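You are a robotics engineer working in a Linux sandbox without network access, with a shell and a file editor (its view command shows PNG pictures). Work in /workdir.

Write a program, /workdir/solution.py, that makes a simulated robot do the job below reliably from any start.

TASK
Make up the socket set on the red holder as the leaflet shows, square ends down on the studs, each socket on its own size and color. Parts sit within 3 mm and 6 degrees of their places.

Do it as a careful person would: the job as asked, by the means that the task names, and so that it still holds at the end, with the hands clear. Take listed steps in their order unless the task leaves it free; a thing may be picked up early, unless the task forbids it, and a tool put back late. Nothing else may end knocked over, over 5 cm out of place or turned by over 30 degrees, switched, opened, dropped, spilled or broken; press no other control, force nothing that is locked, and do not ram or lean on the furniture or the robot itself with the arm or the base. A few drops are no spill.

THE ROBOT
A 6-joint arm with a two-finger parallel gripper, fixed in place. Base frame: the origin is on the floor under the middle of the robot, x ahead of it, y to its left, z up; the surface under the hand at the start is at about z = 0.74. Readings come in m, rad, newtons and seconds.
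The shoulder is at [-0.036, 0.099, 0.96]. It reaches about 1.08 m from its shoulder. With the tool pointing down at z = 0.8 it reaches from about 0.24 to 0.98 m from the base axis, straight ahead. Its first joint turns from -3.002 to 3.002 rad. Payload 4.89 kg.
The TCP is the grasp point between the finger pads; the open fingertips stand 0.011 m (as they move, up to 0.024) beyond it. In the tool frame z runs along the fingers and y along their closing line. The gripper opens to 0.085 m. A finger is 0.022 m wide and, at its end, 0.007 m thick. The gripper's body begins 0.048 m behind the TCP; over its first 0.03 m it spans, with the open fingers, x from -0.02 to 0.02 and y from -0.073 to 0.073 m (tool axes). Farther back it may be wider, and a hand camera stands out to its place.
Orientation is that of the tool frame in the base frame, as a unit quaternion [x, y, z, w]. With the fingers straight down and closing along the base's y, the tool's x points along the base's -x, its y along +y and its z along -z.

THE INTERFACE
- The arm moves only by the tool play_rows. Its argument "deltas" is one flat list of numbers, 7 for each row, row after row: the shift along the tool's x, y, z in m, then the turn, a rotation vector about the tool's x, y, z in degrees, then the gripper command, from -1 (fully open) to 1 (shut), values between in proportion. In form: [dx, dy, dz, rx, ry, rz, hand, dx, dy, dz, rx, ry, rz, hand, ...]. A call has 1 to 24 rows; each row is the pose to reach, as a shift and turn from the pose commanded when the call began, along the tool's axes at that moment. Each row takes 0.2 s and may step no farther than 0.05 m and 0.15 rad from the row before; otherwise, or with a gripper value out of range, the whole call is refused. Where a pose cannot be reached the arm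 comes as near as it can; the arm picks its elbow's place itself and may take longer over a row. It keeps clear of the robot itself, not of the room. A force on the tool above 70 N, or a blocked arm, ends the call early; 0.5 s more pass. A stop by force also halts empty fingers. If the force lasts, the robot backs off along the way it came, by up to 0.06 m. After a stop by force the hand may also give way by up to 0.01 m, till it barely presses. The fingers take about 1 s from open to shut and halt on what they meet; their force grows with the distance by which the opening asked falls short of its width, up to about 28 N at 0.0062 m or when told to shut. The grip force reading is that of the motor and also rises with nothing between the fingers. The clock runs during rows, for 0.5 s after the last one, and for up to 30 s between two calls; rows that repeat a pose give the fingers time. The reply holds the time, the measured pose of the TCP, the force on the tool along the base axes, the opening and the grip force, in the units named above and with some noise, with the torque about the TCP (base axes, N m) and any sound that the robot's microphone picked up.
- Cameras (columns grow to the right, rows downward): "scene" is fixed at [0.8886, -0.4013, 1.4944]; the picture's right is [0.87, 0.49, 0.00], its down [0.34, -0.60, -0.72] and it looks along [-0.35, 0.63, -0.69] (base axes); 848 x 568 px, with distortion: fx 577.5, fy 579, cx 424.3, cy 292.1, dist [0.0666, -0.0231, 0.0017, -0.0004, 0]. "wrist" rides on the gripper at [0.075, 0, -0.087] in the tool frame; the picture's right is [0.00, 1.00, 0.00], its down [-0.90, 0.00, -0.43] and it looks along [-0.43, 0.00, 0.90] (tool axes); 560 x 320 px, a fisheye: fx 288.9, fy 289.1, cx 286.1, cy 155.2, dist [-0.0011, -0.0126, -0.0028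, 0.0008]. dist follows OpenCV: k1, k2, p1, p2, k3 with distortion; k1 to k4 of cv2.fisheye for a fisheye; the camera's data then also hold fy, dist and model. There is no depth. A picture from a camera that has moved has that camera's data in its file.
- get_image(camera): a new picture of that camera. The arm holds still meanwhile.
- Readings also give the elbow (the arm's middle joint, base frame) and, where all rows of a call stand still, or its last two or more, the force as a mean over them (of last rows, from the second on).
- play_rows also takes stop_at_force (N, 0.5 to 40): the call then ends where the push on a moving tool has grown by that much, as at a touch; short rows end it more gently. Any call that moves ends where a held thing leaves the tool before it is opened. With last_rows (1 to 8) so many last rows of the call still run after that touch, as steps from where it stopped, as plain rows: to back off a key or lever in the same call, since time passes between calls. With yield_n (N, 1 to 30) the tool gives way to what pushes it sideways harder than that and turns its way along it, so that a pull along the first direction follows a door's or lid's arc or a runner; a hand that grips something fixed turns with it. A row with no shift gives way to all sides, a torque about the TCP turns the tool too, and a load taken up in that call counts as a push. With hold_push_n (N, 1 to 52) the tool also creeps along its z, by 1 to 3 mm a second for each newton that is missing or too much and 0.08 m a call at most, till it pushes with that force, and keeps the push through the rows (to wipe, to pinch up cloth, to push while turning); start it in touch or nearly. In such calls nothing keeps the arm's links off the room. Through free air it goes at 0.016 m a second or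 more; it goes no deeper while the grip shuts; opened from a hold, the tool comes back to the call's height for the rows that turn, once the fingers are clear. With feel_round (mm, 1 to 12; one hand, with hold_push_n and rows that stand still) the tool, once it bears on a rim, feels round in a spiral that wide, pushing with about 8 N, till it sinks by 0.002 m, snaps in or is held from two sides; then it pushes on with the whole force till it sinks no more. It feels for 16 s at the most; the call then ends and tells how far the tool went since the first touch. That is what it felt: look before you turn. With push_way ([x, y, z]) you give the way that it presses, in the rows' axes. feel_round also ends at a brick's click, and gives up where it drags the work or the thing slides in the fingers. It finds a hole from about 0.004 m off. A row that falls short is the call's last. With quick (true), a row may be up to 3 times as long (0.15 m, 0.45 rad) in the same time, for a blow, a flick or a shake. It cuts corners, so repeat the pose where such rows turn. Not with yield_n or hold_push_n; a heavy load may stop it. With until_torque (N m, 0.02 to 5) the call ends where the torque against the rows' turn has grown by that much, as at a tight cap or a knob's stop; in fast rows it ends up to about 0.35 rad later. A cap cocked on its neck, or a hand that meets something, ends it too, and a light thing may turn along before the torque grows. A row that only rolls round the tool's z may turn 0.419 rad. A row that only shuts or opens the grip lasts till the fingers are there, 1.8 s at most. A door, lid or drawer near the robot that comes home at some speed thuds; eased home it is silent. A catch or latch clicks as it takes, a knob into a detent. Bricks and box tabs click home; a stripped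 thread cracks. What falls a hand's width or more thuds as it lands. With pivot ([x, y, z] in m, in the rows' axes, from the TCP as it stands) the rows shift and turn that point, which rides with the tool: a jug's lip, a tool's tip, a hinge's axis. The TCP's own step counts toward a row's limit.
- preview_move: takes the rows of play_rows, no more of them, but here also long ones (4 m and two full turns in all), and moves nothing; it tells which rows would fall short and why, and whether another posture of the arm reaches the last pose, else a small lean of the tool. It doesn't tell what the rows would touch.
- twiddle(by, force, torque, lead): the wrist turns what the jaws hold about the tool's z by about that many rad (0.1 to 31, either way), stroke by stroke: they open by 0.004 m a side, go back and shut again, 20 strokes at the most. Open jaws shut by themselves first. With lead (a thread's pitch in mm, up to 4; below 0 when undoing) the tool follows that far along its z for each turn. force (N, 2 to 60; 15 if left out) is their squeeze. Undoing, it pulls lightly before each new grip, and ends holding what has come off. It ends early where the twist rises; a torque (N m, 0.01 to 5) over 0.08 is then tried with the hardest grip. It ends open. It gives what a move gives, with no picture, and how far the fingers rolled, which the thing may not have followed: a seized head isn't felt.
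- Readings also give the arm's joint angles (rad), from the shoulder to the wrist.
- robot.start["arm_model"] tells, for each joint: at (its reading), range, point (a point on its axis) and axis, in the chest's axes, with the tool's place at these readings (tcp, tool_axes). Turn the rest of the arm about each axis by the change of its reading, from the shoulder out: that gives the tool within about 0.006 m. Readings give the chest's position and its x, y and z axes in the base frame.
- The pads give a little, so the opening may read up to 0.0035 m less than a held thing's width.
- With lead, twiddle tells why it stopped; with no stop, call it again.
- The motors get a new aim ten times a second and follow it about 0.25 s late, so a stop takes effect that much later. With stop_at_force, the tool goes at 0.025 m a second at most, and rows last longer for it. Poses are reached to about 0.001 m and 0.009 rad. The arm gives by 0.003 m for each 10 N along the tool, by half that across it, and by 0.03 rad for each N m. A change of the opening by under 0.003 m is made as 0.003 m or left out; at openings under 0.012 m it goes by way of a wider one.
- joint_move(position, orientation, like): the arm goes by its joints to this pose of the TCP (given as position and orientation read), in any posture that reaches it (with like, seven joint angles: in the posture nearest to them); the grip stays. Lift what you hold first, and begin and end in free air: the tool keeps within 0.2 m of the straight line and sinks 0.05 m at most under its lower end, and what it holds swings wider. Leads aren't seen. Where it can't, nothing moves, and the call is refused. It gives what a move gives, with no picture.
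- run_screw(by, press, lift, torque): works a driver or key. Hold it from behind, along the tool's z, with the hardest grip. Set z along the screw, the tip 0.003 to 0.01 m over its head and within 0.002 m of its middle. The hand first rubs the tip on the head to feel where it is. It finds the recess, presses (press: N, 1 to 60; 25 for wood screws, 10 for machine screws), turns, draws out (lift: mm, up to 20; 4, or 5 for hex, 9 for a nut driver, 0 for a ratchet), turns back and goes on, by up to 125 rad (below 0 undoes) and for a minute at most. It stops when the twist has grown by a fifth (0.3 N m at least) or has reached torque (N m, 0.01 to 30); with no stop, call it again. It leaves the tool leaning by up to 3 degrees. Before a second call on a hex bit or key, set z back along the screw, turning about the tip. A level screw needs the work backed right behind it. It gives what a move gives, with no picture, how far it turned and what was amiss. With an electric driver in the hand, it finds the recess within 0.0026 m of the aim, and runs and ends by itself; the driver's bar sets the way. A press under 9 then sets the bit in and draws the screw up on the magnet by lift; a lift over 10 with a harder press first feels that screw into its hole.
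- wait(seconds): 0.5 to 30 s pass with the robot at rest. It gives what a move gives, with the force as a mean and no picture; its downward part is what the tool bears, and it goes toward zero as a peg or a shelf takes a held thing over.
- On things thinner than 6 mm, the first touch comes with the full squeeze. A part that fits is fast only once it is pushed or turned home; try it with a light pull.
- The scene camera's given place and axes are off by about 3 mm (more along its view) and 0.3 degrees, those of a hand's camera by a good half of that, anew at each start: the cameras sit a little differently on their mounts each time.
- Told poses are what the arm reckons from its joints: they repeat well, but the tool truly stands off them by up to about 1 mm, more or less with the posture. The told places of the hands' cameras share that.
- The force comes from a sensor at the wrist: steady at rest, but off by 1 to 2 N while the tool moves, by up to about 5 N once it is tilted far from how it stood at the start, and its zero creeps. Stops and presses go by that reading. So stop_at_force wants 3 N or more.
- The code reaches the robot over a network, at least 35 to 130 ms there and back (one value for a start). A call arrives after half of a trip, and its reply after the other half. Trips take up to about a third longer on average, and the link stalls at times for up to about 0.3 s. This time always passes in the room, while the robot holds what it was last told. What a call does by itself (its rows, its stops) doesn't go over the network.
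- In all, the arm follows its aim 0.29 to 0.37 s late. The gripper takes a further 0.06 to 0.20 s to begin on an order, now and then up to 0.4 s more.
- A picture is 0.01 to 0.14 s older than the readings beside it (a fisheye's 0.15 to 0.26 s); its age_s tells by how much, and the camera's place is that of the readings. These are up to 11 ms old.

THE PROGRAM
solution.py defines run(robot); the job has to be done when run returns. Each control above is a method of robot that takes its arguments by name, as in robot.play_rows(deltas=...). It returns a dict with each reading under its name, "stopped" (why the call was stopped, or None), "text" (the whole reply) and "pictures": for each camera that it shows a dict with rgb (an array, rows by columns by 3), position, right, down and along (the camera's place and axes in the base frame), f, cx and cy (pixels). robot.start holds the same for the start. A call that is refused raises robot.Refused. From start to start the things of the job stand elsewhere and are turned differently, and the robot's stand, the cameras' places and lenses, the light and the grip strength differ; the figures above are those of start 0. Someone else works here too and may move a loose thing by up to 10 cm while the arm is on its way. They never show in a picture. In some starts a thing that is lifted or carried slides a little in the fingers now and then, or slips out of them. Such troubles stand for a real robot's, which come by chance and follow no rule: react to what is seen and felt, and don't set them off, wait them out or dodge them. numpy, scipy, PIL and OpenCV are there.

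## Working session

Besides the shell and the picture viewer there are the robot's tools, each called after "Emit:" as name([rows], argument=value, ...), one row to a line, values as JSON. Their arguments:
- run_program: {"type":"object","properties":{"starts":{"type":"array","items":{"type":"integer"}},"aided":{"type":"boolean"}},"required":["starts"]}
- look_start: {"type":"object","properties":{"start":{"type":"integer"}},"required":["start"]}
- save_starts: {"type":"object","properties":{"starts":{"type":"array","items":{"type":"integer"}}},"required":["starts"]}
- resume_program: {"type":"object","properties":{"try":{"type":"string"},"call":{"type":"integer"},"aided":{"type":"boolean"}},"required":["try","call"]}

Start 0 reads:
time_s: 0.0
position: [0.3903, 0.5068, 0.9867]
orientation: [0.0, 1.0, 0.0, 0.0]
contact_force: [0.0, 0.0, 0.0]
wrist_torque: [0.0, 0.0, 0.0]
gripper_width: 0.0852
grip_force: 0.0
joint angles: [0.77, 0.295, 0.0, 1.637, 1.93, 1.571, 0.77]
elbow: [0.1442, 0.0911, 1.3668]
chest position: [0.0002, -0.0, 0.96]
chest axes: [[1.0, 0.0002, 0.0], [-0.0002, 1.0, 0.0], [0.0, 0.0, 1.0]]
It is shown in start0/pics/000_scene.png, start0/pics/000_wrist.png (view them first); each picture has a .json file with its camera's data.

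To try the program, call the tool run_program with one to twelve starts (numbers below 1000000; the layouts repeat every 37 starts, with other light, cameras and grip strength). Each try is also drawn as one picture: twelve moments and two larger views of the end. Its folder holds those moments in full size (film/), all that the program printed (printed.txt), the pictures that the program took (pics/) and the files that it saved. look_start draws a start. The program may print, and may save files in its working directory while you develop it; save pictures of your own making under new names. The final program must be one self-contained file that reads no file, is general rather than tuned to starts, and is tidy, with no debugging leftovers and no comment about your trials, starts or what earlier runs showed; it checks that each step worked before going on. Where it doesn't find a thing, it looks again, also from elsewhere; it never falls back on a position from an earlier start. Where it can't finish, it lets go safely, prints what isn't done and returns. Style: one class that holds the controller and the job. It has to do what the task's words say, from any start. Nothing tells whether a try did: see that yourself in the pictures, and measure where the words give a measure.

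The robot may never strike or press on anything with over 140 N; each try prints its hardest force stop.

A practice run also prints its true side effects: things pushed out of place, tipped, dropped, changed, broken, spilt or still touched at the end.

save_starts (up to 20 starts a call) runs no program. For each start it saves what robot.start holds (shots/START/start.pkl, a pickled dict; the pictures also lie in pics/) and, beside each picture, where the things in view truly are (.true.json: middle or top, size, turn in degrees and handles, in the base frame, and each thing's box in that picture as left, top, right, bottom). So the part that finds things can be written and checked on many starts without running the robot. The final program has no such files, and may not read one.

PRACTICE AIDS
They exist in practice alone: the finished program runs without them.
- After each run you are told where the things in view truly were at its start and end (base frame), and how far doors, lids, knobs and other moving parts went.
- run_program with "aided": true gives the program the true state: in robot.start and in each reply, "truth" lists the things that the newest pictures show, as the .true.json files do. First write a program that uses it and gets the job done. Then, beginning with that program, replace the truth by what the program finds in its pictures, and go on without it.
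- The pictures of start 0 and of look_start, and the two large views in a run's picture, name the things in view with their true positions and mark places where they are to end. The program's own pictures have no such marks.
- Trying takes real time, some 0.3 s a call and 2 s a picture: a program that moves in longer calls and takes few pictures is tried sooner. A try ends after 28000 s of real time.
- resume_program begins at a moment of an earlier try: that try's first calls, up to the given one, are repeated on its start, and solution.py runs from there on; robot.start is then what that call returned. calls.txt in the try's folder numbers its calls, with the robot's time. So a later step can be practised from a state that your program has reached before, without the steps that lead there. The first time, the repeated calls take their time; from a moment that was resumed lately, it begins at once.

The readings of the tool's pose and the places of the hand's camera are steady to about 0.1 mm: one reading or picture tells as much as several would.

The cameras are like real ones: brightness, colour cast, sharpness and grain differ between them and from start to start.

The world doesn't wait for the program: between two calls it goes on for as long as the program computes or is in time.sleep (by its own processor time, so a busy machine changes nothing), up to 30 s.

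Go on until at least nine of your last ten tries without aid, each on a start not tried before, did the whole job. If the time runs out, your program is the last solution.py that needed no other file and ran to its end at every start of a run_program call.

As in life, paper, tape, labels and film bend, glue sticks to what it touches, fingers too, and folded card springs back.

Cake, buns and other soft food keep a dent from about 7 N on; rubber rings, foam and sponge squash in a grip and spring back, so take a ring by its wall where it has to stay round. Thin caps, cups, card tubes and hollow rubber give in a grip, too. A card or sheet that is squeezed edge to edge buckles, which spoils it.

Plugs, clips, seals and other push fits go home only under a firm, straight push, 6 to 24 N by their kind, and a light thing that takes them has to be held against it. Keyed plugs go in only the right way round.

```bash
cd /workdir; ls -laR . | head -50; cat start0/pics/*.json; nproc; python3 -V; pip list 2>/dev/null
```

```text
.:
total 16
drwxr-xr-x  4 agent agent 4096 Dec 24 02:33 .
drwxr-xr-x 22 root  root  4096 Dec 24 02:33 ..
drwxr-xr-x  2 agent agent 4096 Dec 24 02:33 pics
drwxr-xr-x  3 agent agent 4096 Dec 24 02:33 start0

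./pics:
total 8
drwxr-xr-x 2 agent agent 4096 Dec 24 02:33 .
drwxr-xr-x 4 agent agent 4096 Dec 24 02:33 ..

./start0:
total 12
drwxr-xr-x 3 agent agent 4096 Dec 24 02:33 .
drwxr-xr-x 4 agent agent 4096 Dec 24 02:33 ..
drwxr-xr-x 2 agent agent 4096 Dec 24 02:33 pics

./start0/pics:
total 880
drwxr-xr-x 2 agent agent   4096 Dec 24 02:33 .
drwxr-xr-x 3 agent agent   4096 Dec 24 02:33 ..
-rw-r--r-- 1 agent agent    274 Jan  1  1970 000_scene.json
-rw-r--r-- 1 agent agent 583159 Jan  1  1970 000_scene.png
-rw-r--r-- 1 agent agent    275 Jan  1  1970 000_wrist.json
-rw-r--r-- 1 agent agent 297273 Jan  1  1970 000_wrist.png
{"position": [0.8886, -0.4013, 1.4944], "right": [0.87, 0.493, 0.0], "down": [0.3425, -0.6045, -0.7192], "along": [-0.3546, 0.6258, -0.6948], "f": 577.5, "cx": 424.3, "cy": 292.1, "fy": 579.0, "dist": [0.0666, -0.0231, 0.0017, -0.0004, 0], "model": "radial", "age_s": 0.053}{"position": [0.3151, 0.5063, 1.0744], "right": [0.0006, 1.0, -0.0004], "down": [0.9036, -0.0004, 0.4282], "along": [0.4282, -0.0006, -0.9036], "f": 288.9, "cx": 286.1, "cy": 155.2, "fy": 289.1, "dist": [-0.0011, -0.0126, -0.0028, 0.0008], "model": "fisheye", "age_s": 0.196}2
Python 3.13.15
```

View /workdir/start0/pics/000_scene.png

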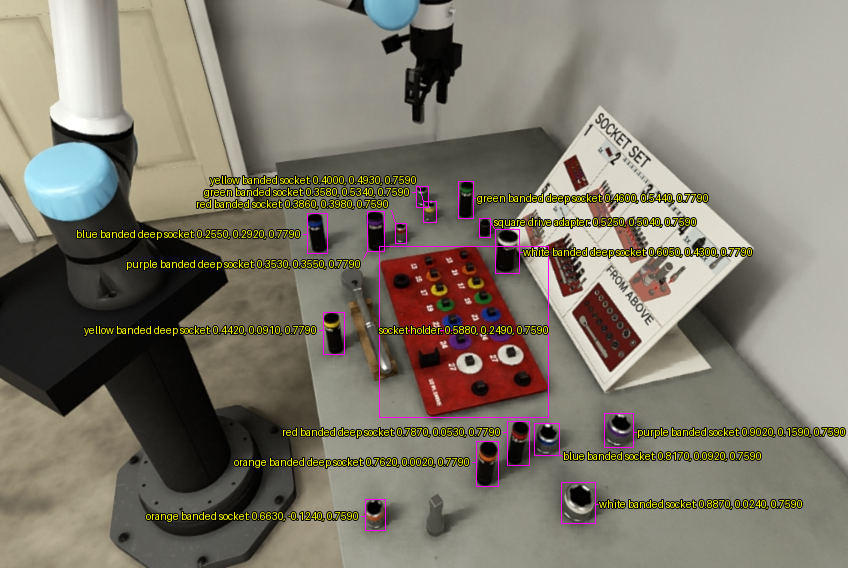

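View /workdir/start0/pics/000_wrist.png

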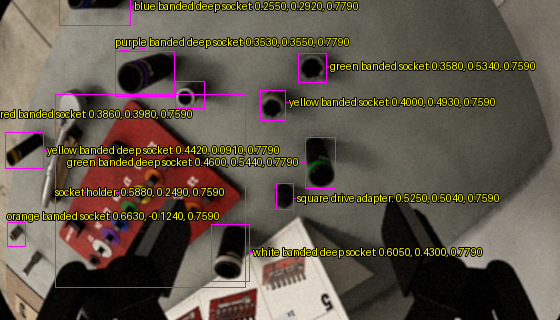

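Emit:
save_starts(starts=[0,1,2,3,4,5,6,7,8,9,10,11,12,13,14,15,16,17,18,19])

```text
shots/0: start.pkl, pics/000_scene.true.json, pics/000_wrist.true.json
shots/1: start.pkl, pics/000_scene.true.json, pics/000_wrist.true.json
shots/2: start.pkl, pics/000_scene.true.json, pics/000_wrist.true.json
shots/3: start.pkl, pics/000_scene.true.json, pics/000_wrist.true.json
shots/4: start.pkl, pics/000_scene.true.json, pics/000_wrist.true.json
shots/5: start.pkl, pics/000_scene.true.json, pics/000_wrist.true.json
shots/6: start.pkl, pics/000_scene.true.json, pics/000_wrist.true.json
shots/7: start.pkl, pics/000_scene.true.json, pics/000_wrist.true.json
shots/8: start.pkl, pics/000_scene.true.json, pics/000_wrist.true.json
shots/9: start.pkl, pics/000_scene.true.json, pics/000_wrist.true.json
shots/10: start.pkl, pics/000_scene.true.json, pics/000_wrist.true.json
shots/11: start.pkl, pics/000_scene.true.json, pics/000_wrist.true.json
shots/12: start.pkl, pics/000_scene.true.json, pics/000_wrist.true.json
shots/13: start.pkl, pics/000_scene.true.json, pics/000_wrist.true.json
shots/14: start.pkl, pics/000_scene.true.json, pics/000_wrist.true.json
shots/15: start.pkl, pics/000_scene.true.json, pics/000_wrist.true.json
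shots/16: start.pkl, pics/000_scene.true.json, pics/000_wrist.true.json
shots/17: start.pkl, pics/000_scene.true.json, pics/000_wrist.true.json
shots/18: start.pkl, pics/000_scene.true.json, pics/000_wrist.true.json
shots/19: start.pkl, pics/000_scene.true.json, pics/000_wrist.true.json
```

Emit:
look_start(start=1)

```text
time_s: 0.0
position: [0.5339, -0.1383, 1.0019]
orientation: [0.0, 1.0, 0.0, 0.0]
contact_force: [0.0, 0.0, 0.0]
wrist_torque: [0.0, 0.0, 0.0]
gripper_width: 0.0851
grip_force: 0.1
joint angles: [-0.559, 0.021, 0.0, 1.918, 1.939, 1.571, -0.559]
elbow: [0.0708, 0.0012, 1.385]
chest position: [-0.0001, -0.0, 0.96]
chest axes: [[1.0, 0.0002, 0.0], [-0.0002, 1.0, 0.0], [0.0, 0.0, 1.0]]
pictures: runs/002_start1/pics/000_scene.png, runs/002_start1/pics/000_wrist.png
```

```bash
cd /workdir; ls -R shots/0 runs; cat shots/0/pics/000_scene.true.json; echo; python3 -c "
import pickle
d=pickle.load(open('shots/0/start.pkl','rb'))
for k,v in d.items():
    if k!='pictures': print(k,':',v)
for k,v in d['pictures'].items():
    print(k,{a:(b if a!='rgb' else b.shape) for a,b in v.items()})
"; python3 -c "
import cv2,scipy,numpy,PIL;print(cv2.__version__,scipy.__version__,numpy.__version__,PIL.__version__)"; python3 -c "import torch"; python3 -c "import sklearn";python3 -c "import matplotlib"; which gcc g++ cc; free -g
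```

```text
runs:
002_start1

runs/002_start1:
pics

runs/002_start1/pics:
000_scene.json
000_scene.png
000_wrist.json
000_wrist.png

shots/0:
pics
start.pkl

shots/0/pics:
000_scene.json
000_scene.png
000_scene.true.json
000_wrist.json
000_wrist.png
000_wrist.true.json
{"time_s": 0.0, "things": [{"name": "socket holder", "centre": [0.588, 0.249, 0.759], "size": [0.37, 0.2, 0.039], "yaw": -46.0, "tilt": 0, "foot_top_z": [0.74, 0.779], "box": [379, 246, 548, 417]}, {"name": "red banded socket", "centre": [0.386, 0.398, 0.759], "size": [0.022, 0.022, 0.038], "yaw": 59.0, "tilt": 0, "foot_top_z": [0.74, 0.778], "box": [395, 223, 406, 243]}, {"name": "red banded deep socket", "centre": [0.787, 0.053, 0.779], "size": [0.022, 0.022, 0.078], "yaw": 122.0, "tilt": 0, "foot_top_z": [0.74, 0.818], "box": [507, 421, 529, 465]}, {"name": "orange banded socket", "centre": [0.663, -0.124, 0.759], "size": [0.023, 0.023, 0.038], "yaw": -12.0, "tilt": 0, "foot_top_z": [0.74, 0.778], "box": [365, 499, 385, 530]}, {"name": "orange banded deep socket", "centre": [0.762, 0.002, 0.779], "size": [0.023, 0.023, 0.078], "yaw": 21.0, "tilt": 0, "foot_top_z": [0.74, 0.818], "box": [476, 441, 498, 486]}, {"name": "yellow banded socket", "centre": [0.4, 0.493, 0.759], "size": [0.025, 0.025, 0.038], "yaw": 73.0, "tilt": 0, "foot_top_z": [0.74, 0.778], "box": [423, 201, 436, 222]}, {"name": "yellow banded deep socket", "centre": [0.442, 0.091, 0.779], "size": [0.025, 0.025, 0.078], "yaw": -120.0, "tilt": 0, "foot_top_z": [0.74, 0.818], "box": [323, 312, 344, 354]}, {"name": "green banded socket", "centre": [0.358, 0.534, 0.759], "size": [0.027, 0.027, 0.038], "yaw": 96.0, "tilt": 0, "foot_top_z": [0.74, 0.778], "box": [416, 186, 428, 207]}, {"name": "green banded deep socket", "centre": [0.46, 0.544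, 0.779], "size": [0.027, 0.027, 0.078], "yaw": 130.0, "tilt": 0, "foot_top_z": [0.74, 0.818], "box": [458, 181, 473, 218]}, {"name": "blue banded socket", "centre": [0.817, 0.092, 0.759], "size": [0.029, 0.029, 0.038], "yaw": 146.0, "tilt": 0, "foot_top_z": [0.74, 0.778], "box": [534, 423, 559, 455]}, {"name": "blue banded deep socket", "centre": [0.255, 0.292, 0.779], "size": [0.029, 0.029, 0.078], "yaw": 102.0, "tilt": 0, "foot_top_z": [0.74, 0.818], "box": [307, 213, 327, 253]}, {"name": "purple banded socket", "centre": [0.902, 0.159, 0.759], "size": [0.033, 0.033, 0.038], "yaw": 135.0, "tilt": 0, "foot_top_z": [0.74, 0.778], "box": [604, 413, 633, 447]}, {"name": "purple banded deep socket", "centre": [0.353, 0.355, 0.779], "size": [0.033, 0.033, 0.078], "yaw": -51.0, "tilt": 0, "foot_top_z": [0.74, 0.818], "box": [367, 211, 384, 251]}, {"name": "white banded socket", "centre": [0.887, 0.024, 0.759], "size": [0.037, 0.037, 0.038], "yaw": -68.0, "tilt": 0, "foot_top_z": [0.74, 0.778], "box": [561, 482, 595, 523]}, {"name": "white banded deep socket", "centre": [0.605, 0.43, 0.779], "size": [0.037, 0.037, 0.078], "yaw": 139.0, "tilt": 0, "foot_top_z": [0.74, 0.818], "box": [495, 229, 519, 273]}, {"name": "square drive adapter", "centre": [0.525, 0.504, 0.759], "size": [0.023, 0.023, 0.038], "yaw": 154.0, "tilt": 0, "foot_top_z": [0.74, 0.778], "box": [479, 218, 490, 237]}]}
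stopped : None
text : time_s: 0.0
position: [0.3903, 0.5068, 0.9867]
orientation: [0.0, 1.0, 0.0, 0.0]
contact_force: [0.0, 0.0, 0.0]
wrist_torque: [0.0, 0.0, 0.0]
gripper_width: 0.0852
grip_force: 0.0
joint angles: [0.77, 0.295, 0.0, 1.637, 1.93, 1.571, 0.77]
elbow: [0.1442, 0.0911, 1.3668]
chest position: [0.0002, -0.0, 0.96]
chest axes: [[1.0, 0.0002, 0.0], [-0.0002, 1.0, 0.0], [0.0, 0.0, 1.0]]
time_s : 0.0
position : [0.3903, 0.5068, 0.9867]
orientation : [0.0, 1.0, 0.0, 0.0]
contact_force : [0.0, 0.0, 0.0]
wrist_torque : [0.0, 0.0, 0.0]
gripper_width : 0.0852
grip_force : 0.0
joint angles : [0.77, 0.295, 0.0, 1.637, 1.93, 1.571, 0.77]
elbow : [0.1442, 0.0911, 1.3668]
chest position : [0.0002, -0.0, 0.96]
chest axes : [[1.0, 0.0002, 0.0], [-0.0002, 1.0, 0.0], [0.0, 0.0, 1.0]]
arm_model : {'at': [0.76934, 0.29426, 0.0, 1.63677, 1.93086, 1.57045, 0.76899], 'range': [[-2.96706, 2.96706], [-1.65806, 1.95477], [0.0, 0.0], [0.03491, 2.86234], [-1.15192, 4.76475], [-2.96706, 2.96706], [-3.05433, 3.05433]], 'point': [[0.06, 0.0, 0.0], [-0.036, 0.0991, 0.0], [-0.036, 0.0991, 0.0], [0.1437, 0.0908, 0.4067], [0.4072, 0.346, 0.2686], [0.3188, 0.4372, 0.2686], [0.3906, 0.5068, 0.1686]], 'axis': [[0.0, 0.0, 1.0], [-0.6957, 0.7184, 0.0], [0.0, 0.0, 0.0], [-0.6957, 0.7184, 0.0], [0.6957, -0.7184, 0.0], [-0.7184, -0.6957, 0.0001], [-0.0003, 0.0001, -1.0]], 'slides': [False, False, False, False, False, False, False], 'tcp': [0.3906, 0.5068, 0.0265], 'tool_axes': [[-1.0, -0.0003, 0.0003], [-0.0003, 1.0, 0.0001], [-0.0003, 0.0001, -1.0]]}
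scene {'position': array([ 0.8886, -0.4013,  1.4944]), 'right': array([0.87 , 0.493, 0.   ]), 'down': array([ 0.3425, -0.6045, -0.7192]), 'along': array([-0.3546,  0.6258, -0.6948]), 'f': 577.5, 'cx': 424.3, 'cy': 292.1, 'fy': 579.0, 'dist': array([ 0.0666, -0.0231,  0.0017, -0.0004,  0.    ]), 'model': 'radial', 'age_s': 0.053, 'rgb': (568, 848, 3)}
wrist {'position': array([0.3151, 0.5063, 1.0744]), 'right': array([ 6.e-04,  1.e+00, -4.e-04]), 'down': array([ 9.036e-01, -4.000e-04,  4.282e-01]), 'along': array([ 4.282e-01, -6.000e-04, -9.036e-01]), 'f': 288.9, 'cx': 286.1, 'cy': 155.2, 'fy': 289.1, 'dist': array([-0.0011, -0.0126, -0.0028,  0.0008]), 'model': 'fisheye', 'age_s': 0.196, 'rgb': (320, 560, 3)}
4.12.0 1.16.1 2.3.5 12.3.0
               total        used        free      shared  buff/cache   available
Mem:               3           0           3           0           0           3
Swap:              0           0           0Traceback (most recent call last):
  File "<string>", line 1, in <module>
    import torch
ModuleNotFoundError: No module named 'torch'
Traceback (most recent call last):
  File "<string>", line 1, in <module>
    import sklearn
ModuleNotFoundError: No module named 'sklearn'
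Traceback (most recent call last):
  File "<string>", line 1, in <module>
    import matplotlib
ModuleNotFoundError: No module named 'matplotlib'
which: no gcc in (/usr/local/sbin:/usr/local/bin:/usr/sbin:/usr/bin:/sbin:/bin)
which: no g++ in (/usr/local/sbin:/usr/local/bin:/usr/sbin:/usr/bin:/sbin:/bin)
which: no cc in (/usr/local/sbin:/usr/local/bin:/usr/sbin:/usr/bin:/sbin:/bin)
```

View /workdir/runs/002_start1/pics/000_scene.png

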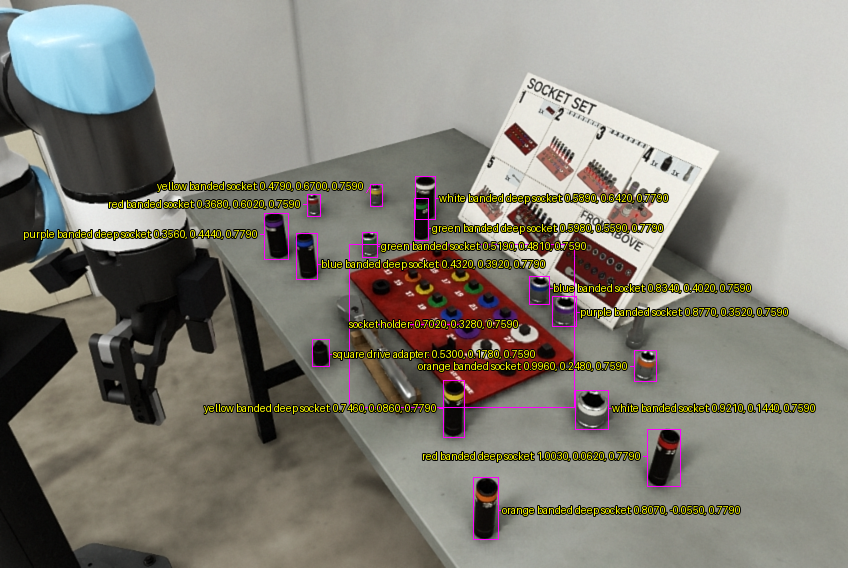

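```bash
cd /workdir; mkdir -p v; python3 -c "
import cv2,numpy as np
ims=[cv2.imread(f'shots/{i}/pics/000_scene.png') for i in range(20)]
print([i.shape for i in ims])
for k in range(5):
    a=[cv2.resize(x,(848,568)) for x in ims[4*k:4*k+4]]
    cv2.imwrite(f'v/m{k}.png',np.vstack([np.hstack(a[:2]),np.hstack(a[2:])]))
"
python3 -c "
import json
for i in range(20):
    t=json.load(open(f'/workdir/shots/{i}/pics/000_scene.true.json'))['things']
    print(i,len(t),t[0], [x['name'] for x in t if 'banded' not in x['name']])
"
```

```text
[(568, 848, 3), (568, 848, 3), (568, 848, 3), (568, 848, 3), (568, 848, 3), (568, 848, 3), (568, 848, 3), (568, 848, 3), (568, 848, 3), (568, 848, 3), (568, 848, 3), (568, 848, 3), (568, 848, 3), (568, 848, 3), (568, 848, 3), (568, 848, 3), (568, 848, 3), (568, 848, 3), (568, 848, 3), (568, 848, 3)]
0 16 {'name': 'socket holder', 'centre': [0.588, 0.249, 0.759], 'size': [0.37, 0.2, 0.039], 'yaw': -46.0, 'tilt': 0, 'foot_top_z': [0.74, 0.779], 'box': [379, 246, 548, 417]} ['socket holder', 'square drive adapter']
1 16 {'name': 'socket holder', 'centre': [0.702, 0.328, 0.759], 'size': [0.37, 0.2, 0.039], 'yaw': -47.0, 'tilt': 0, 'foot_top_z': [0.74, 0.779], 'box': [349, 244, 574, 407]} ['socket holder', 'square drive adapter']
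2 16 {'name': 'socket holder', 'centre': [0.654, 0.244, 0.759], 'size': [0.37, 0.2, 0.039], 'yaw': -45.0, 'tilt': 0, 'foot_top_z': [0.74, 0.779], 'box': [416, 248, 609, 416]} ['socket holder', 'square drive adapter']
3 16 {'name': 'socket holder', 'centre': [0.741, 0.259, 0.759], 'size': [0.37, 0.2, 0.039], 'yaw': -43.0, 'tilt': 0, 'foot_top_z': [0.74, 0.779], 'box': [378, 215, 551, 380]} ['socket holder', 'square drive adapter']
4 16 {'name': 'socket holder', 'centre': [0.65, 0.285, 0.759], 'size': [0.37, 0.2, 0.039], 'yaw': -43.0, 'tilt': 0, 'foot_top_z': [0.74, 0.779], 'box': [355, 231, 495, 382]} ['socket holder', 'square drive adapter']
5 16 {'name': 'socket holder', 'centre': [0.676, 0.379, 0.759], 'size': [0.37, 0.2, 0.039], 'yaw': -44.0, 'tilt': 0, 'foot_top_z': [0.74, 0.779], 'box': [247, 211, 439, 391]} ['socket holder', 'square drive adapter']
6 16 {'name': 'socket holder', 'centre': [0.735, 0.282, 0.759], 'size': [0.37, 0.2, 0.039], 'yaw': 135.0, 'tilt': 0, 'foot_top_z': [0.74, 0.779], 'box': [409, 223, 562, 376]} ['socket holder', 'square drive adapter']
7 16 {'name': 'socket holder', 'centre': [0.625, 0.268, 0.759], 'size': [0.37, 0.2, 0.039], 'yaw': -51.0, 'tilt': 0, 'foot_top_z': [0.74, 0.779], 'box': [338, 254, 552, 414]} ['socket holder', 'square drive adapter']
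8 16 {'name': 'socket holder', 'centre': [0.591, 0.269, 0.759], 'size': [0.37, 0.2, 0.039], 'yaw': -47.0, 'tilt': 0, 'foot_top_z': [0.74, 0.779], 'box': [383, 222, 529, 378]} ['socket holder', 'square drive adapter']
9 16 {'name': 'socket holder', 'centre': [0.667, 0.226, 0.759], 'size': [0.37, 0.2, 0.039], 'yaw': -46.0, 'tilt': 0, 'foot_top_z': [0.74, 0.779], 'box': [361, 246, 574, 402]} ['socket holder', 'square drive adapter']
10 16 {'name': 'socket holder', 'centre': [0.644, 0.32, 0.759], 'size': [0.37, 0.2, 0.039], 'yaw': -47.0, 'tilt': 0, 'foot_top_z': [0.74, 0.779], 'box': [378, 200, 570, 358]} ['socket holder', 'square drive adapter']
11 16 {'name': 'socket holder', 'centre': [0.687, 0.338, 0.759], 'size': [0.37, 0.2, 0.039], 'yaw': -45.0, 'tilt': 0, 'foot_top_z': [0.74, 0.779], 'box': [412, 229, 569, 380]} ['socket holder', 'square drive adapter']
12 16 {'name': 'socket holder', 'centre': [0.714, 0.419, 0.759], 'size': [0.37, 0.2, 0.039], 'yaw': -42.0, 'tilt': 0, 'foot_top_z': [0.74, 0.779], 'box': [295, 215, 465, 356]} ['socket holder', 'square drive adapter']
13 16 {'name': 'socket holder', 'centre': [0.663, 0.272, 0.759], 'size': [0.37, 0.2, 0.039], 'yaw': -44.0, 'tilt': 0, 'foot_top_z': [0.74, 0.779], 'box': [268, 201, 455, 400]} ['socket holder', 'square drive adapter']
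14 16 {'name': 'socket holder', 'centre': [0.565, 0.346, 0.759], 'size': [0.37, 0.2, 0.039], 'yaw': -47.0, 'tilt': 0, 'foot_top_z': [0.74, 0.779], 'box': [353, 224, 523, 370]} ['socket holder', 'square drive adapter']
15 16 {'name': 'socket holder', 'centre': [0.694, 0.41, 0.759], 'size': [0.37, 0.2, 0.039], 'yaw': -50.0, 'tilt': 0, 'foot_top_z': [0.74, 0.779], 'box': [386, 220, 546, 379]} ['socket holder', 'square drive adapter']
16 16 {'name': 'socket holder', 'centre': [0.621, 0.259, 0.759], 'size': [0.37, 0.2, 0.039], 'yaw': -50.0, 'tilt': 0, 'foot_top_z': [0.74, 0.779], 'box': [379, 243, 512, 389]} ['socket holder', 'square drive adapter']
17 16 {'name': 'socket holder', 'centre': [0.683, 0.197, 0.759], 'size': [0.37, 0.2, 0.039], 'yaw': -43.0, 'tilt': 0, 'foot_top_z': [0.74, 0.779], 'box': [367, 253, 506, 356]} ['socket holder', 'square drive adapter']
18 16 {'name': 'socket holder', 'centre': [0.583, 0.244, 0.759], 'size': [0.37, 0.2, 0.039], 'yaw': -45.0, 'tilt': 0, 'foot_top_z': [0.74, 0.779], 'box': [339, 233, 557, 429]} ['socket holder', 'square drive adapter']
19 16 {'name': 'socket holder', 'centre': [0.489, 0.559, 0.759], 'size': [0.37, 0.2, 0.039], 'yaw': -42.0, 'tilt': 0, 'foot_top_z': [0.74, 0.779], 'box': [414, 245, 575, 403]} ['socket holder', 'square drive adapter']
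```

View /workdir/v/m0.png

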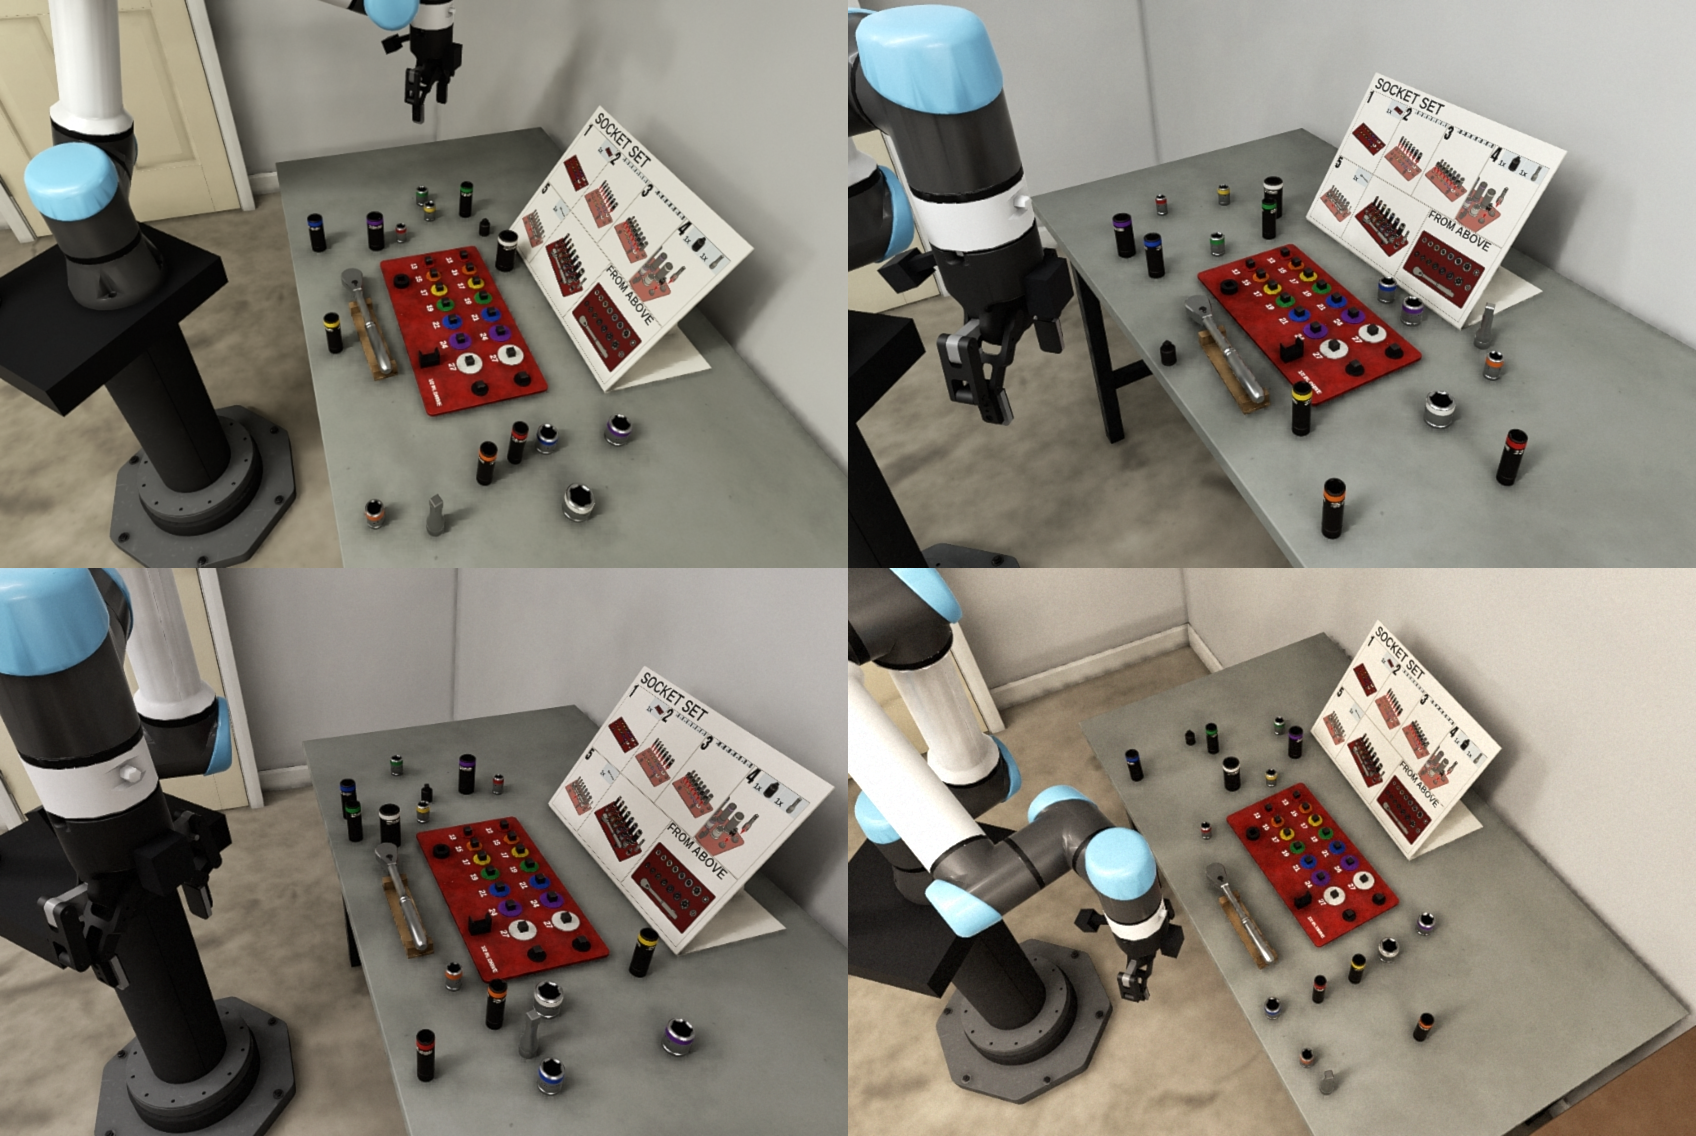

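View /workdir/v/m1.png

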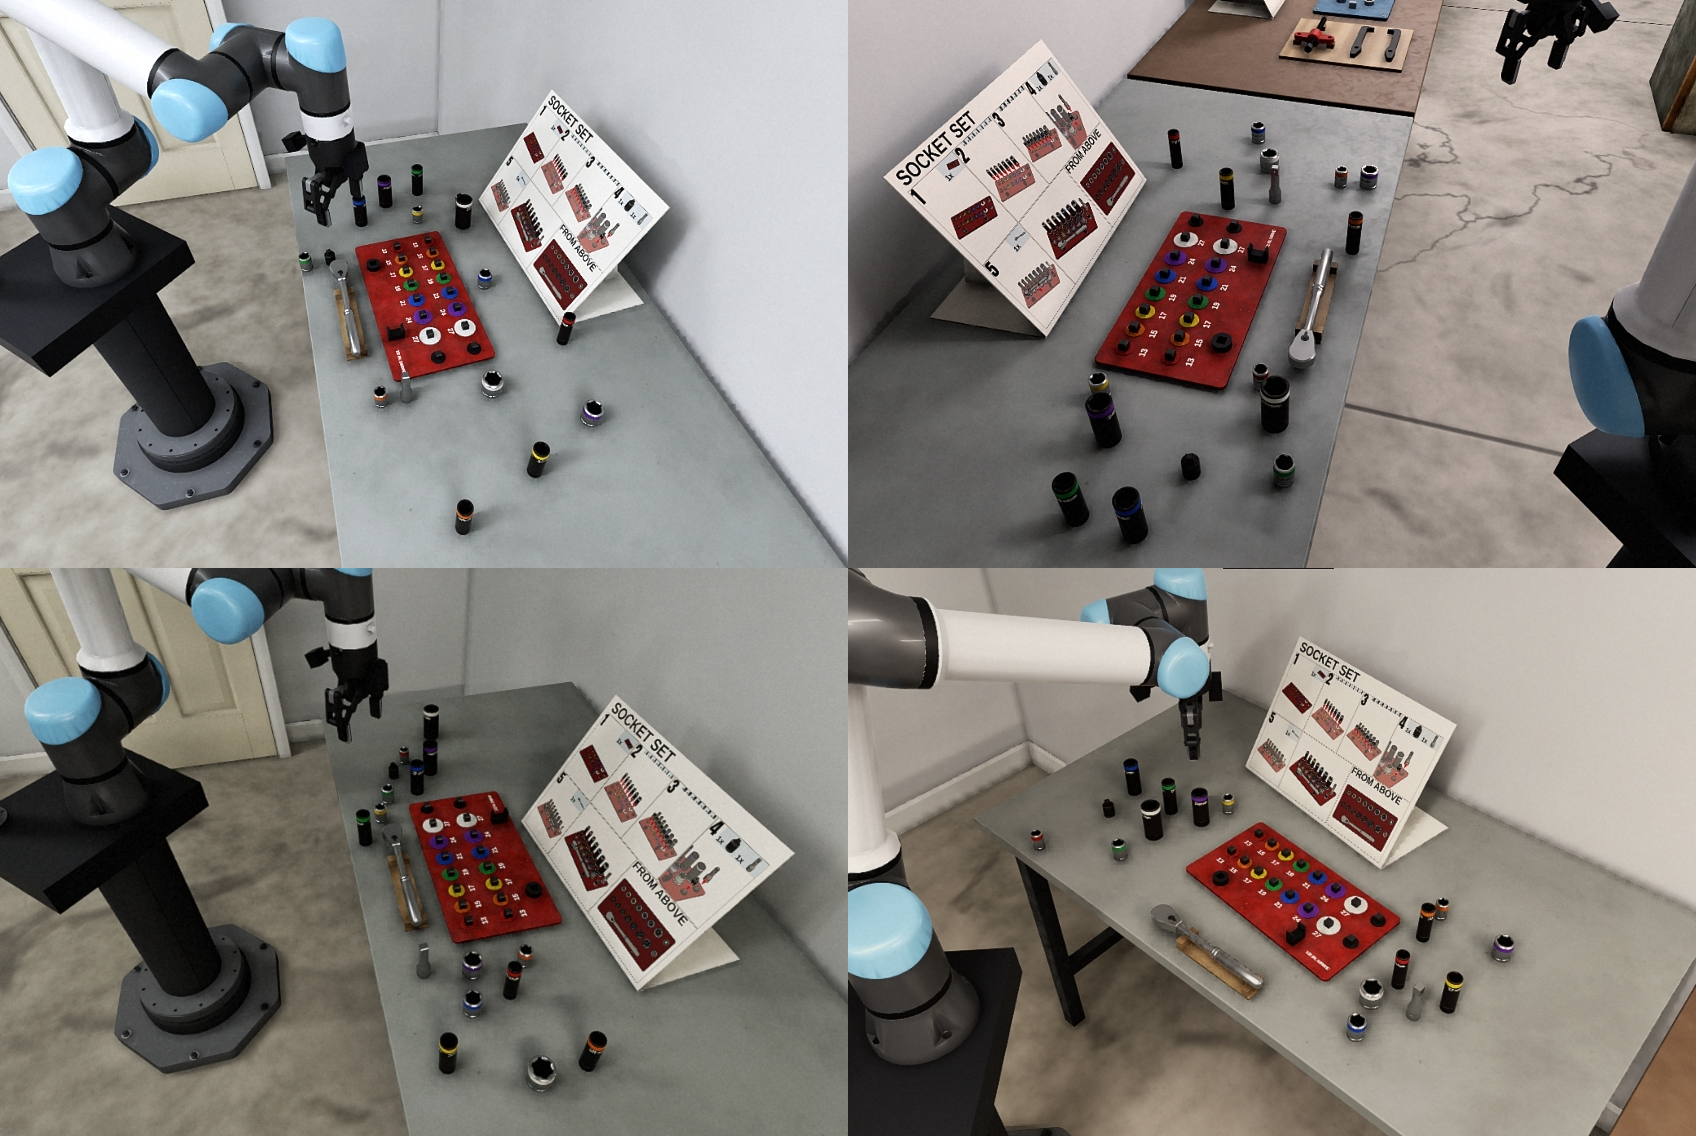

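View /workdir/v/m4.png

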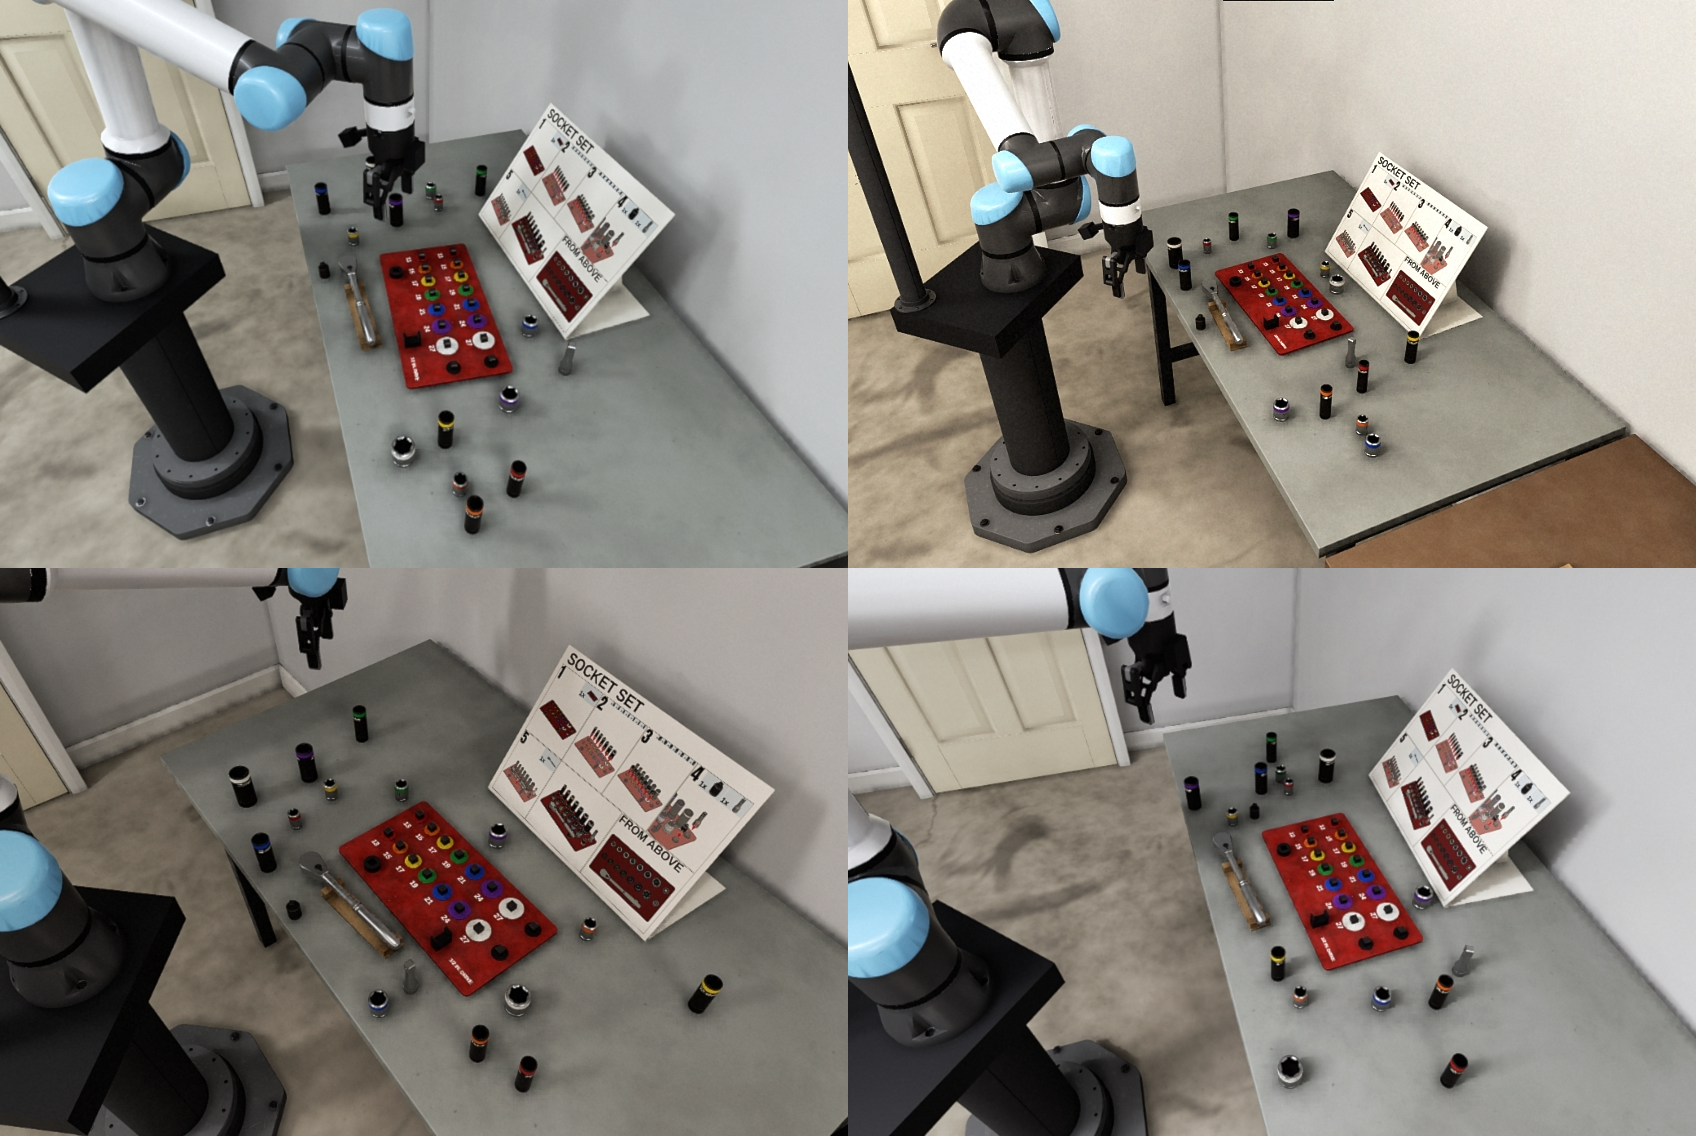

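Emit:
save_starts(starts=[20,21,22,23,24,25])

```text
shots/20: start.pkl, pics/000_scene.true.json, pics/000_wrist.true.json
shots/21: start.pkl, pics/000_scene.true.json, pics/000_wrist.true.json
shots/22: start.pkl, pics/000_scene.true.json, pics/000_wrist.true.json
shots/23: start.pkl, pics/000_scene.true.json, pics/000_wrist.true.json
shots/24: start.pkl, pics/000_scene.true.json, pics/000_wrist.true.json
shots/25: start.pkl, pics/000_scene.true.json, pics/000_wrist.true.json
```

```bash
cd /workdir; cat > geo.py <<'E'
import numpy as np, cv2, json
from scipy.spatial.transform import Rotation as Rot
def axes(c): return np.array([c['right'],c['down'],c['along']],float)
def project(c,P):
    P=np.asarray(P,float); q=(P-np.array(c['position']))@axes(c).T
    k=list(c['dist']); x,y,z=q[...,0],q[...,1],q[...,2]
    if c['model']=='fisheye':
        r=np.hypot(x,y)+1e-12; t=np.arctan2(r,z); t2=t*t
        s=t*(1+t2*(k[0]+t2*(k[1]+t2*(k[2]+t2*k[3]))))/r
        u,v=x*s,y*s
    else:
        x,y=x/z,y/z; r2=x*x+y*y; s=1+r2*(k[0]+r2*(k[1]+r2*k[4]))
        u=x*s+2*k[2]*x*y+k[3]*(r2+2*x*x); v=y*s+k[2]*(r2+2*y*y)+2*k[3]*x*y
    return np.stack([c['f']*u+c['cx'],c['fy']*v+c['cy']],-1)
def ray(c,uv):
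    uv=np.asarray(uv,float); K=np.array([[c['f'],0,c['cx']],[0,c['fy'],c['cy']],[0,0,1]])
    p=uv.reshape(-1,1,2)
    n=(cv2.fisheye.undistortPoints(p,K,np.array(c['dist'],float)) if c['model']=='fisheye' else cv2.undistortPoints(p,K,np.array(c['dist'],float))).reshape(-1,2)
    d=np.c_[n,np.ones(len(n))]@axes(c)
    return (d/np.linalg.norm(d,axis=1,keepdims=True)).reshape(uv.shape[:-1]+(3,))
def onplane(c,uv,z):
    d=ray(c,uv); o=np.array(c['position']); return o+d*((z-o[2])/d[...,2])[...,None]
def load(path):
    c=json.load(open(path+'.json')); c['rgb']=cv2.imread(path+'.png')[...,::-1].copy(); return c
E
python3 -c "
from geo import *
c=load('shots/0/pics/000_scene')
print(onplane(c,[[604,390],[510,228],[710,368]],0.74))
a,b=onplane(c,[[604,390],[510,228]],0.74)
e=(a-b)/np.linalg.norm(a-b); o=np.array(c['position'])
for uv,p in (([753,247],a),([599,106],b)):
    d=ray(c,uv); print(o+d*((p-o)@e/(d@e)))
print(onplane(c,[[353,279],[386,370],[435,528]],0.765))
print(onplane(c,[[435,528]],0.74))
"

```

```text
[[0.8620718  0.22490358 0.74      ]
 [0.56542202 0.53751188 0.74      ]
 [0.99725786 0.35397654 0.74      ]]
[0.96962468 0.32696593 1.00322205]
[0.67023014 0.63696959 0.99366575]
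[[ 0.38374394  0.22076665  0.765     ]
 [ 0.55106464  0.07064749  0.765     ]
 [ 0.73983174 -0.11114054  0.765     ]]
[[ 0.73473275 -0.1011954   0.74      ]]
```

```bash
cd /workdir; cat > dev.py <<'E'
import numpy as np, cv2, json, pickle
from scipy.spatial.transform import Rotation as Rot
def down(yaw):
    "tool pointing down, camera looking towards yaw (deg)"
    return Rot.from_euler('z',yaw,degrees=True)*Rot.from_quat([0,1,0,0])
CAM=np.array([0.075,0,-0.087])
class Dev:
    def __init__(s,robot):
        s.r=robot; s.last=robot.start; s.p=np.array(s.last['position']); s.R=Rot.from_quat(s.last['orientation']); s.g=-1; s.n=0; s.verbose=True
        if s.last['gripper_width']<0.08: s.g=1
    def show(s,tag=''):
        l=s.last
        print(tag,'t',l['time_s'],'p',l['position'],'err',np.round((np.array(l['position'])-s.p)*1e3,1),'rot',np.round((Rot.from_quat(l['orientation'])*s.R.inv()).as_rotvec(degrees=True),2),'F',l['contact_force'],'T',l['wrist_torque'],'w',l['gripper_width'],l['grip_force'],l['stopped'],list(l.get('pictures',{})))
    def rows(s,poses,**kw):
        d=[]
        for p,R,g in poses:
            d+=list(s.R.inv().apply(p-s.p))+list((s.R.inv()*R).as_rotvec(degrees=True))+[g]
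        s.last=s.r.play_rows(deltas=[float(x) for x in d],**kw)
        s.p,s.R,s.g=np.array(poses[-1][0]),poses[-1][1],poses[-1][2]
        if s.verbose: s.show()
        if s.last['stopped'] or kw:
            print('   TEXT',s.last['text'].replace('\n',' | '))
            s.p=np.array(s.last['position'])
        return s.last
    def move(s,p=None,R=None,g=None,step=0.045,hold=1,**kw):
        p=s.p if p is None else np.array(p,float); R=s.R if R is None else R; g=s.g if g is None else g
        rv=(s.R.inv()*R).as_rotvec()
        n=int(max(1,np.ceil(np.linalg.norm(p-s.p)/step),np.ceil(np.linalg.norm(rv)/0.14)))
        P=[(s.p+(p-s.p)*i/n,s.R*Rot.from_rotvec(rv*i/n),g) for i in range(1,n+1)]
        P+=[P[-1]]*hold
        for i in range(0,len(P),20):
            s.rows(P[i:i+20],**kw)
            if s.last['stopped']: break
        return s.last
    def pic(s,name,cam='wrist'):
        r=s.r.get_image(camera=cam); c=r['pictures'][cam]
        cv2.imwrite(name+'.png',c['rgb'][...,::-1])
        j={k:(np.asarray(v).tolist()) for k,v in c.items() if k!='rgb'}; j['tcp']=r.get('position'); j['quat']=r.get('orientation'); j['truth']=r.get('truth')
        json.dump(j,open(name+'.json','w')); return c
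    def view(s,target,dist,yaw,tilt):
        "camera axis tilted by tilt deg from straight down, towards yaw"
        R=Rot.from_euler('z',yaw,degrees=True)*Rot.from_euler('y',-(tilt-25.4),degrees=True)*Rot.from_quat([0,1,0,0])
        a=R.apply([-0.429,0,0.903]); return np.array(target)-a*dist-R.apply(CAM),R
E
cat > solution.py <<'E'
import sys; sys.path.insert(0,'/workdir')
from dev import *
def run(robot):
    d=Dev(robot)
    print(robot.start.get('truth'))
    c=np.array([0.767,0.431,0.87]); e=np.array([0.688,-0.725,0]); up=np.array([0.36,0.345,0.866])
    d.move([0.45,0.3,1.05])
    print(d.last['text'])
    p,R=d.view(c-up*0.04,0.32,43.5,55); d.move(p,R); d.pic('leaf')
    k=0
    for v in (0.04,-0.085):
        for u in ((-0.14,0,0.14) if v>0 else (0.14,0,-0.14)):
            p,R=d.view(c+e*u+up*v,0.175,43.5,55); d.move(p,R); d.pic(f'leaf{k}'); k+=1
    d.move([0.55,0.25,1.0],down(44))
    p,R=d.view([0.6,0.26,0.745],0.3,44,15); d.move(p,R); d.pic('holder')
    h=np.array([0.588,0.249,0.75]); e=np.array([0.695,-0.719,0])
    for k,u in enumerate((-0.11,0,0.11)):
        p,R=d.view(h+e*u,0.19,44,25.4); d.move(p,R); d.pic(f'holder{k}')
    d.move(d.p+[0,0,0.05])
    p,R=d.view([0.467,0.146,0.76],0.22,44,25.4); d.move(p,R); d.pic('ratchet')
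    for name,t in (('bar',[0.737,-0.105,0.78]),('white',[0.887,0.024,0.76]),('reddeep',[0.787,0.053,0.80]),('orange',[0.663,-0.124,0.76])):
        for tilt in (25.4,-8):
            p,R=d.view(t,0.19,0,tilt); d.move([d.p[0],d.p[1],0.92]); d.move([p[0],p[1],0.92],R); d.move(p,R); d.pic(f'{name}{int(tilt)}')
    d.move(d.p+[0,0,0.1])
E
```

```text
(no output)
```

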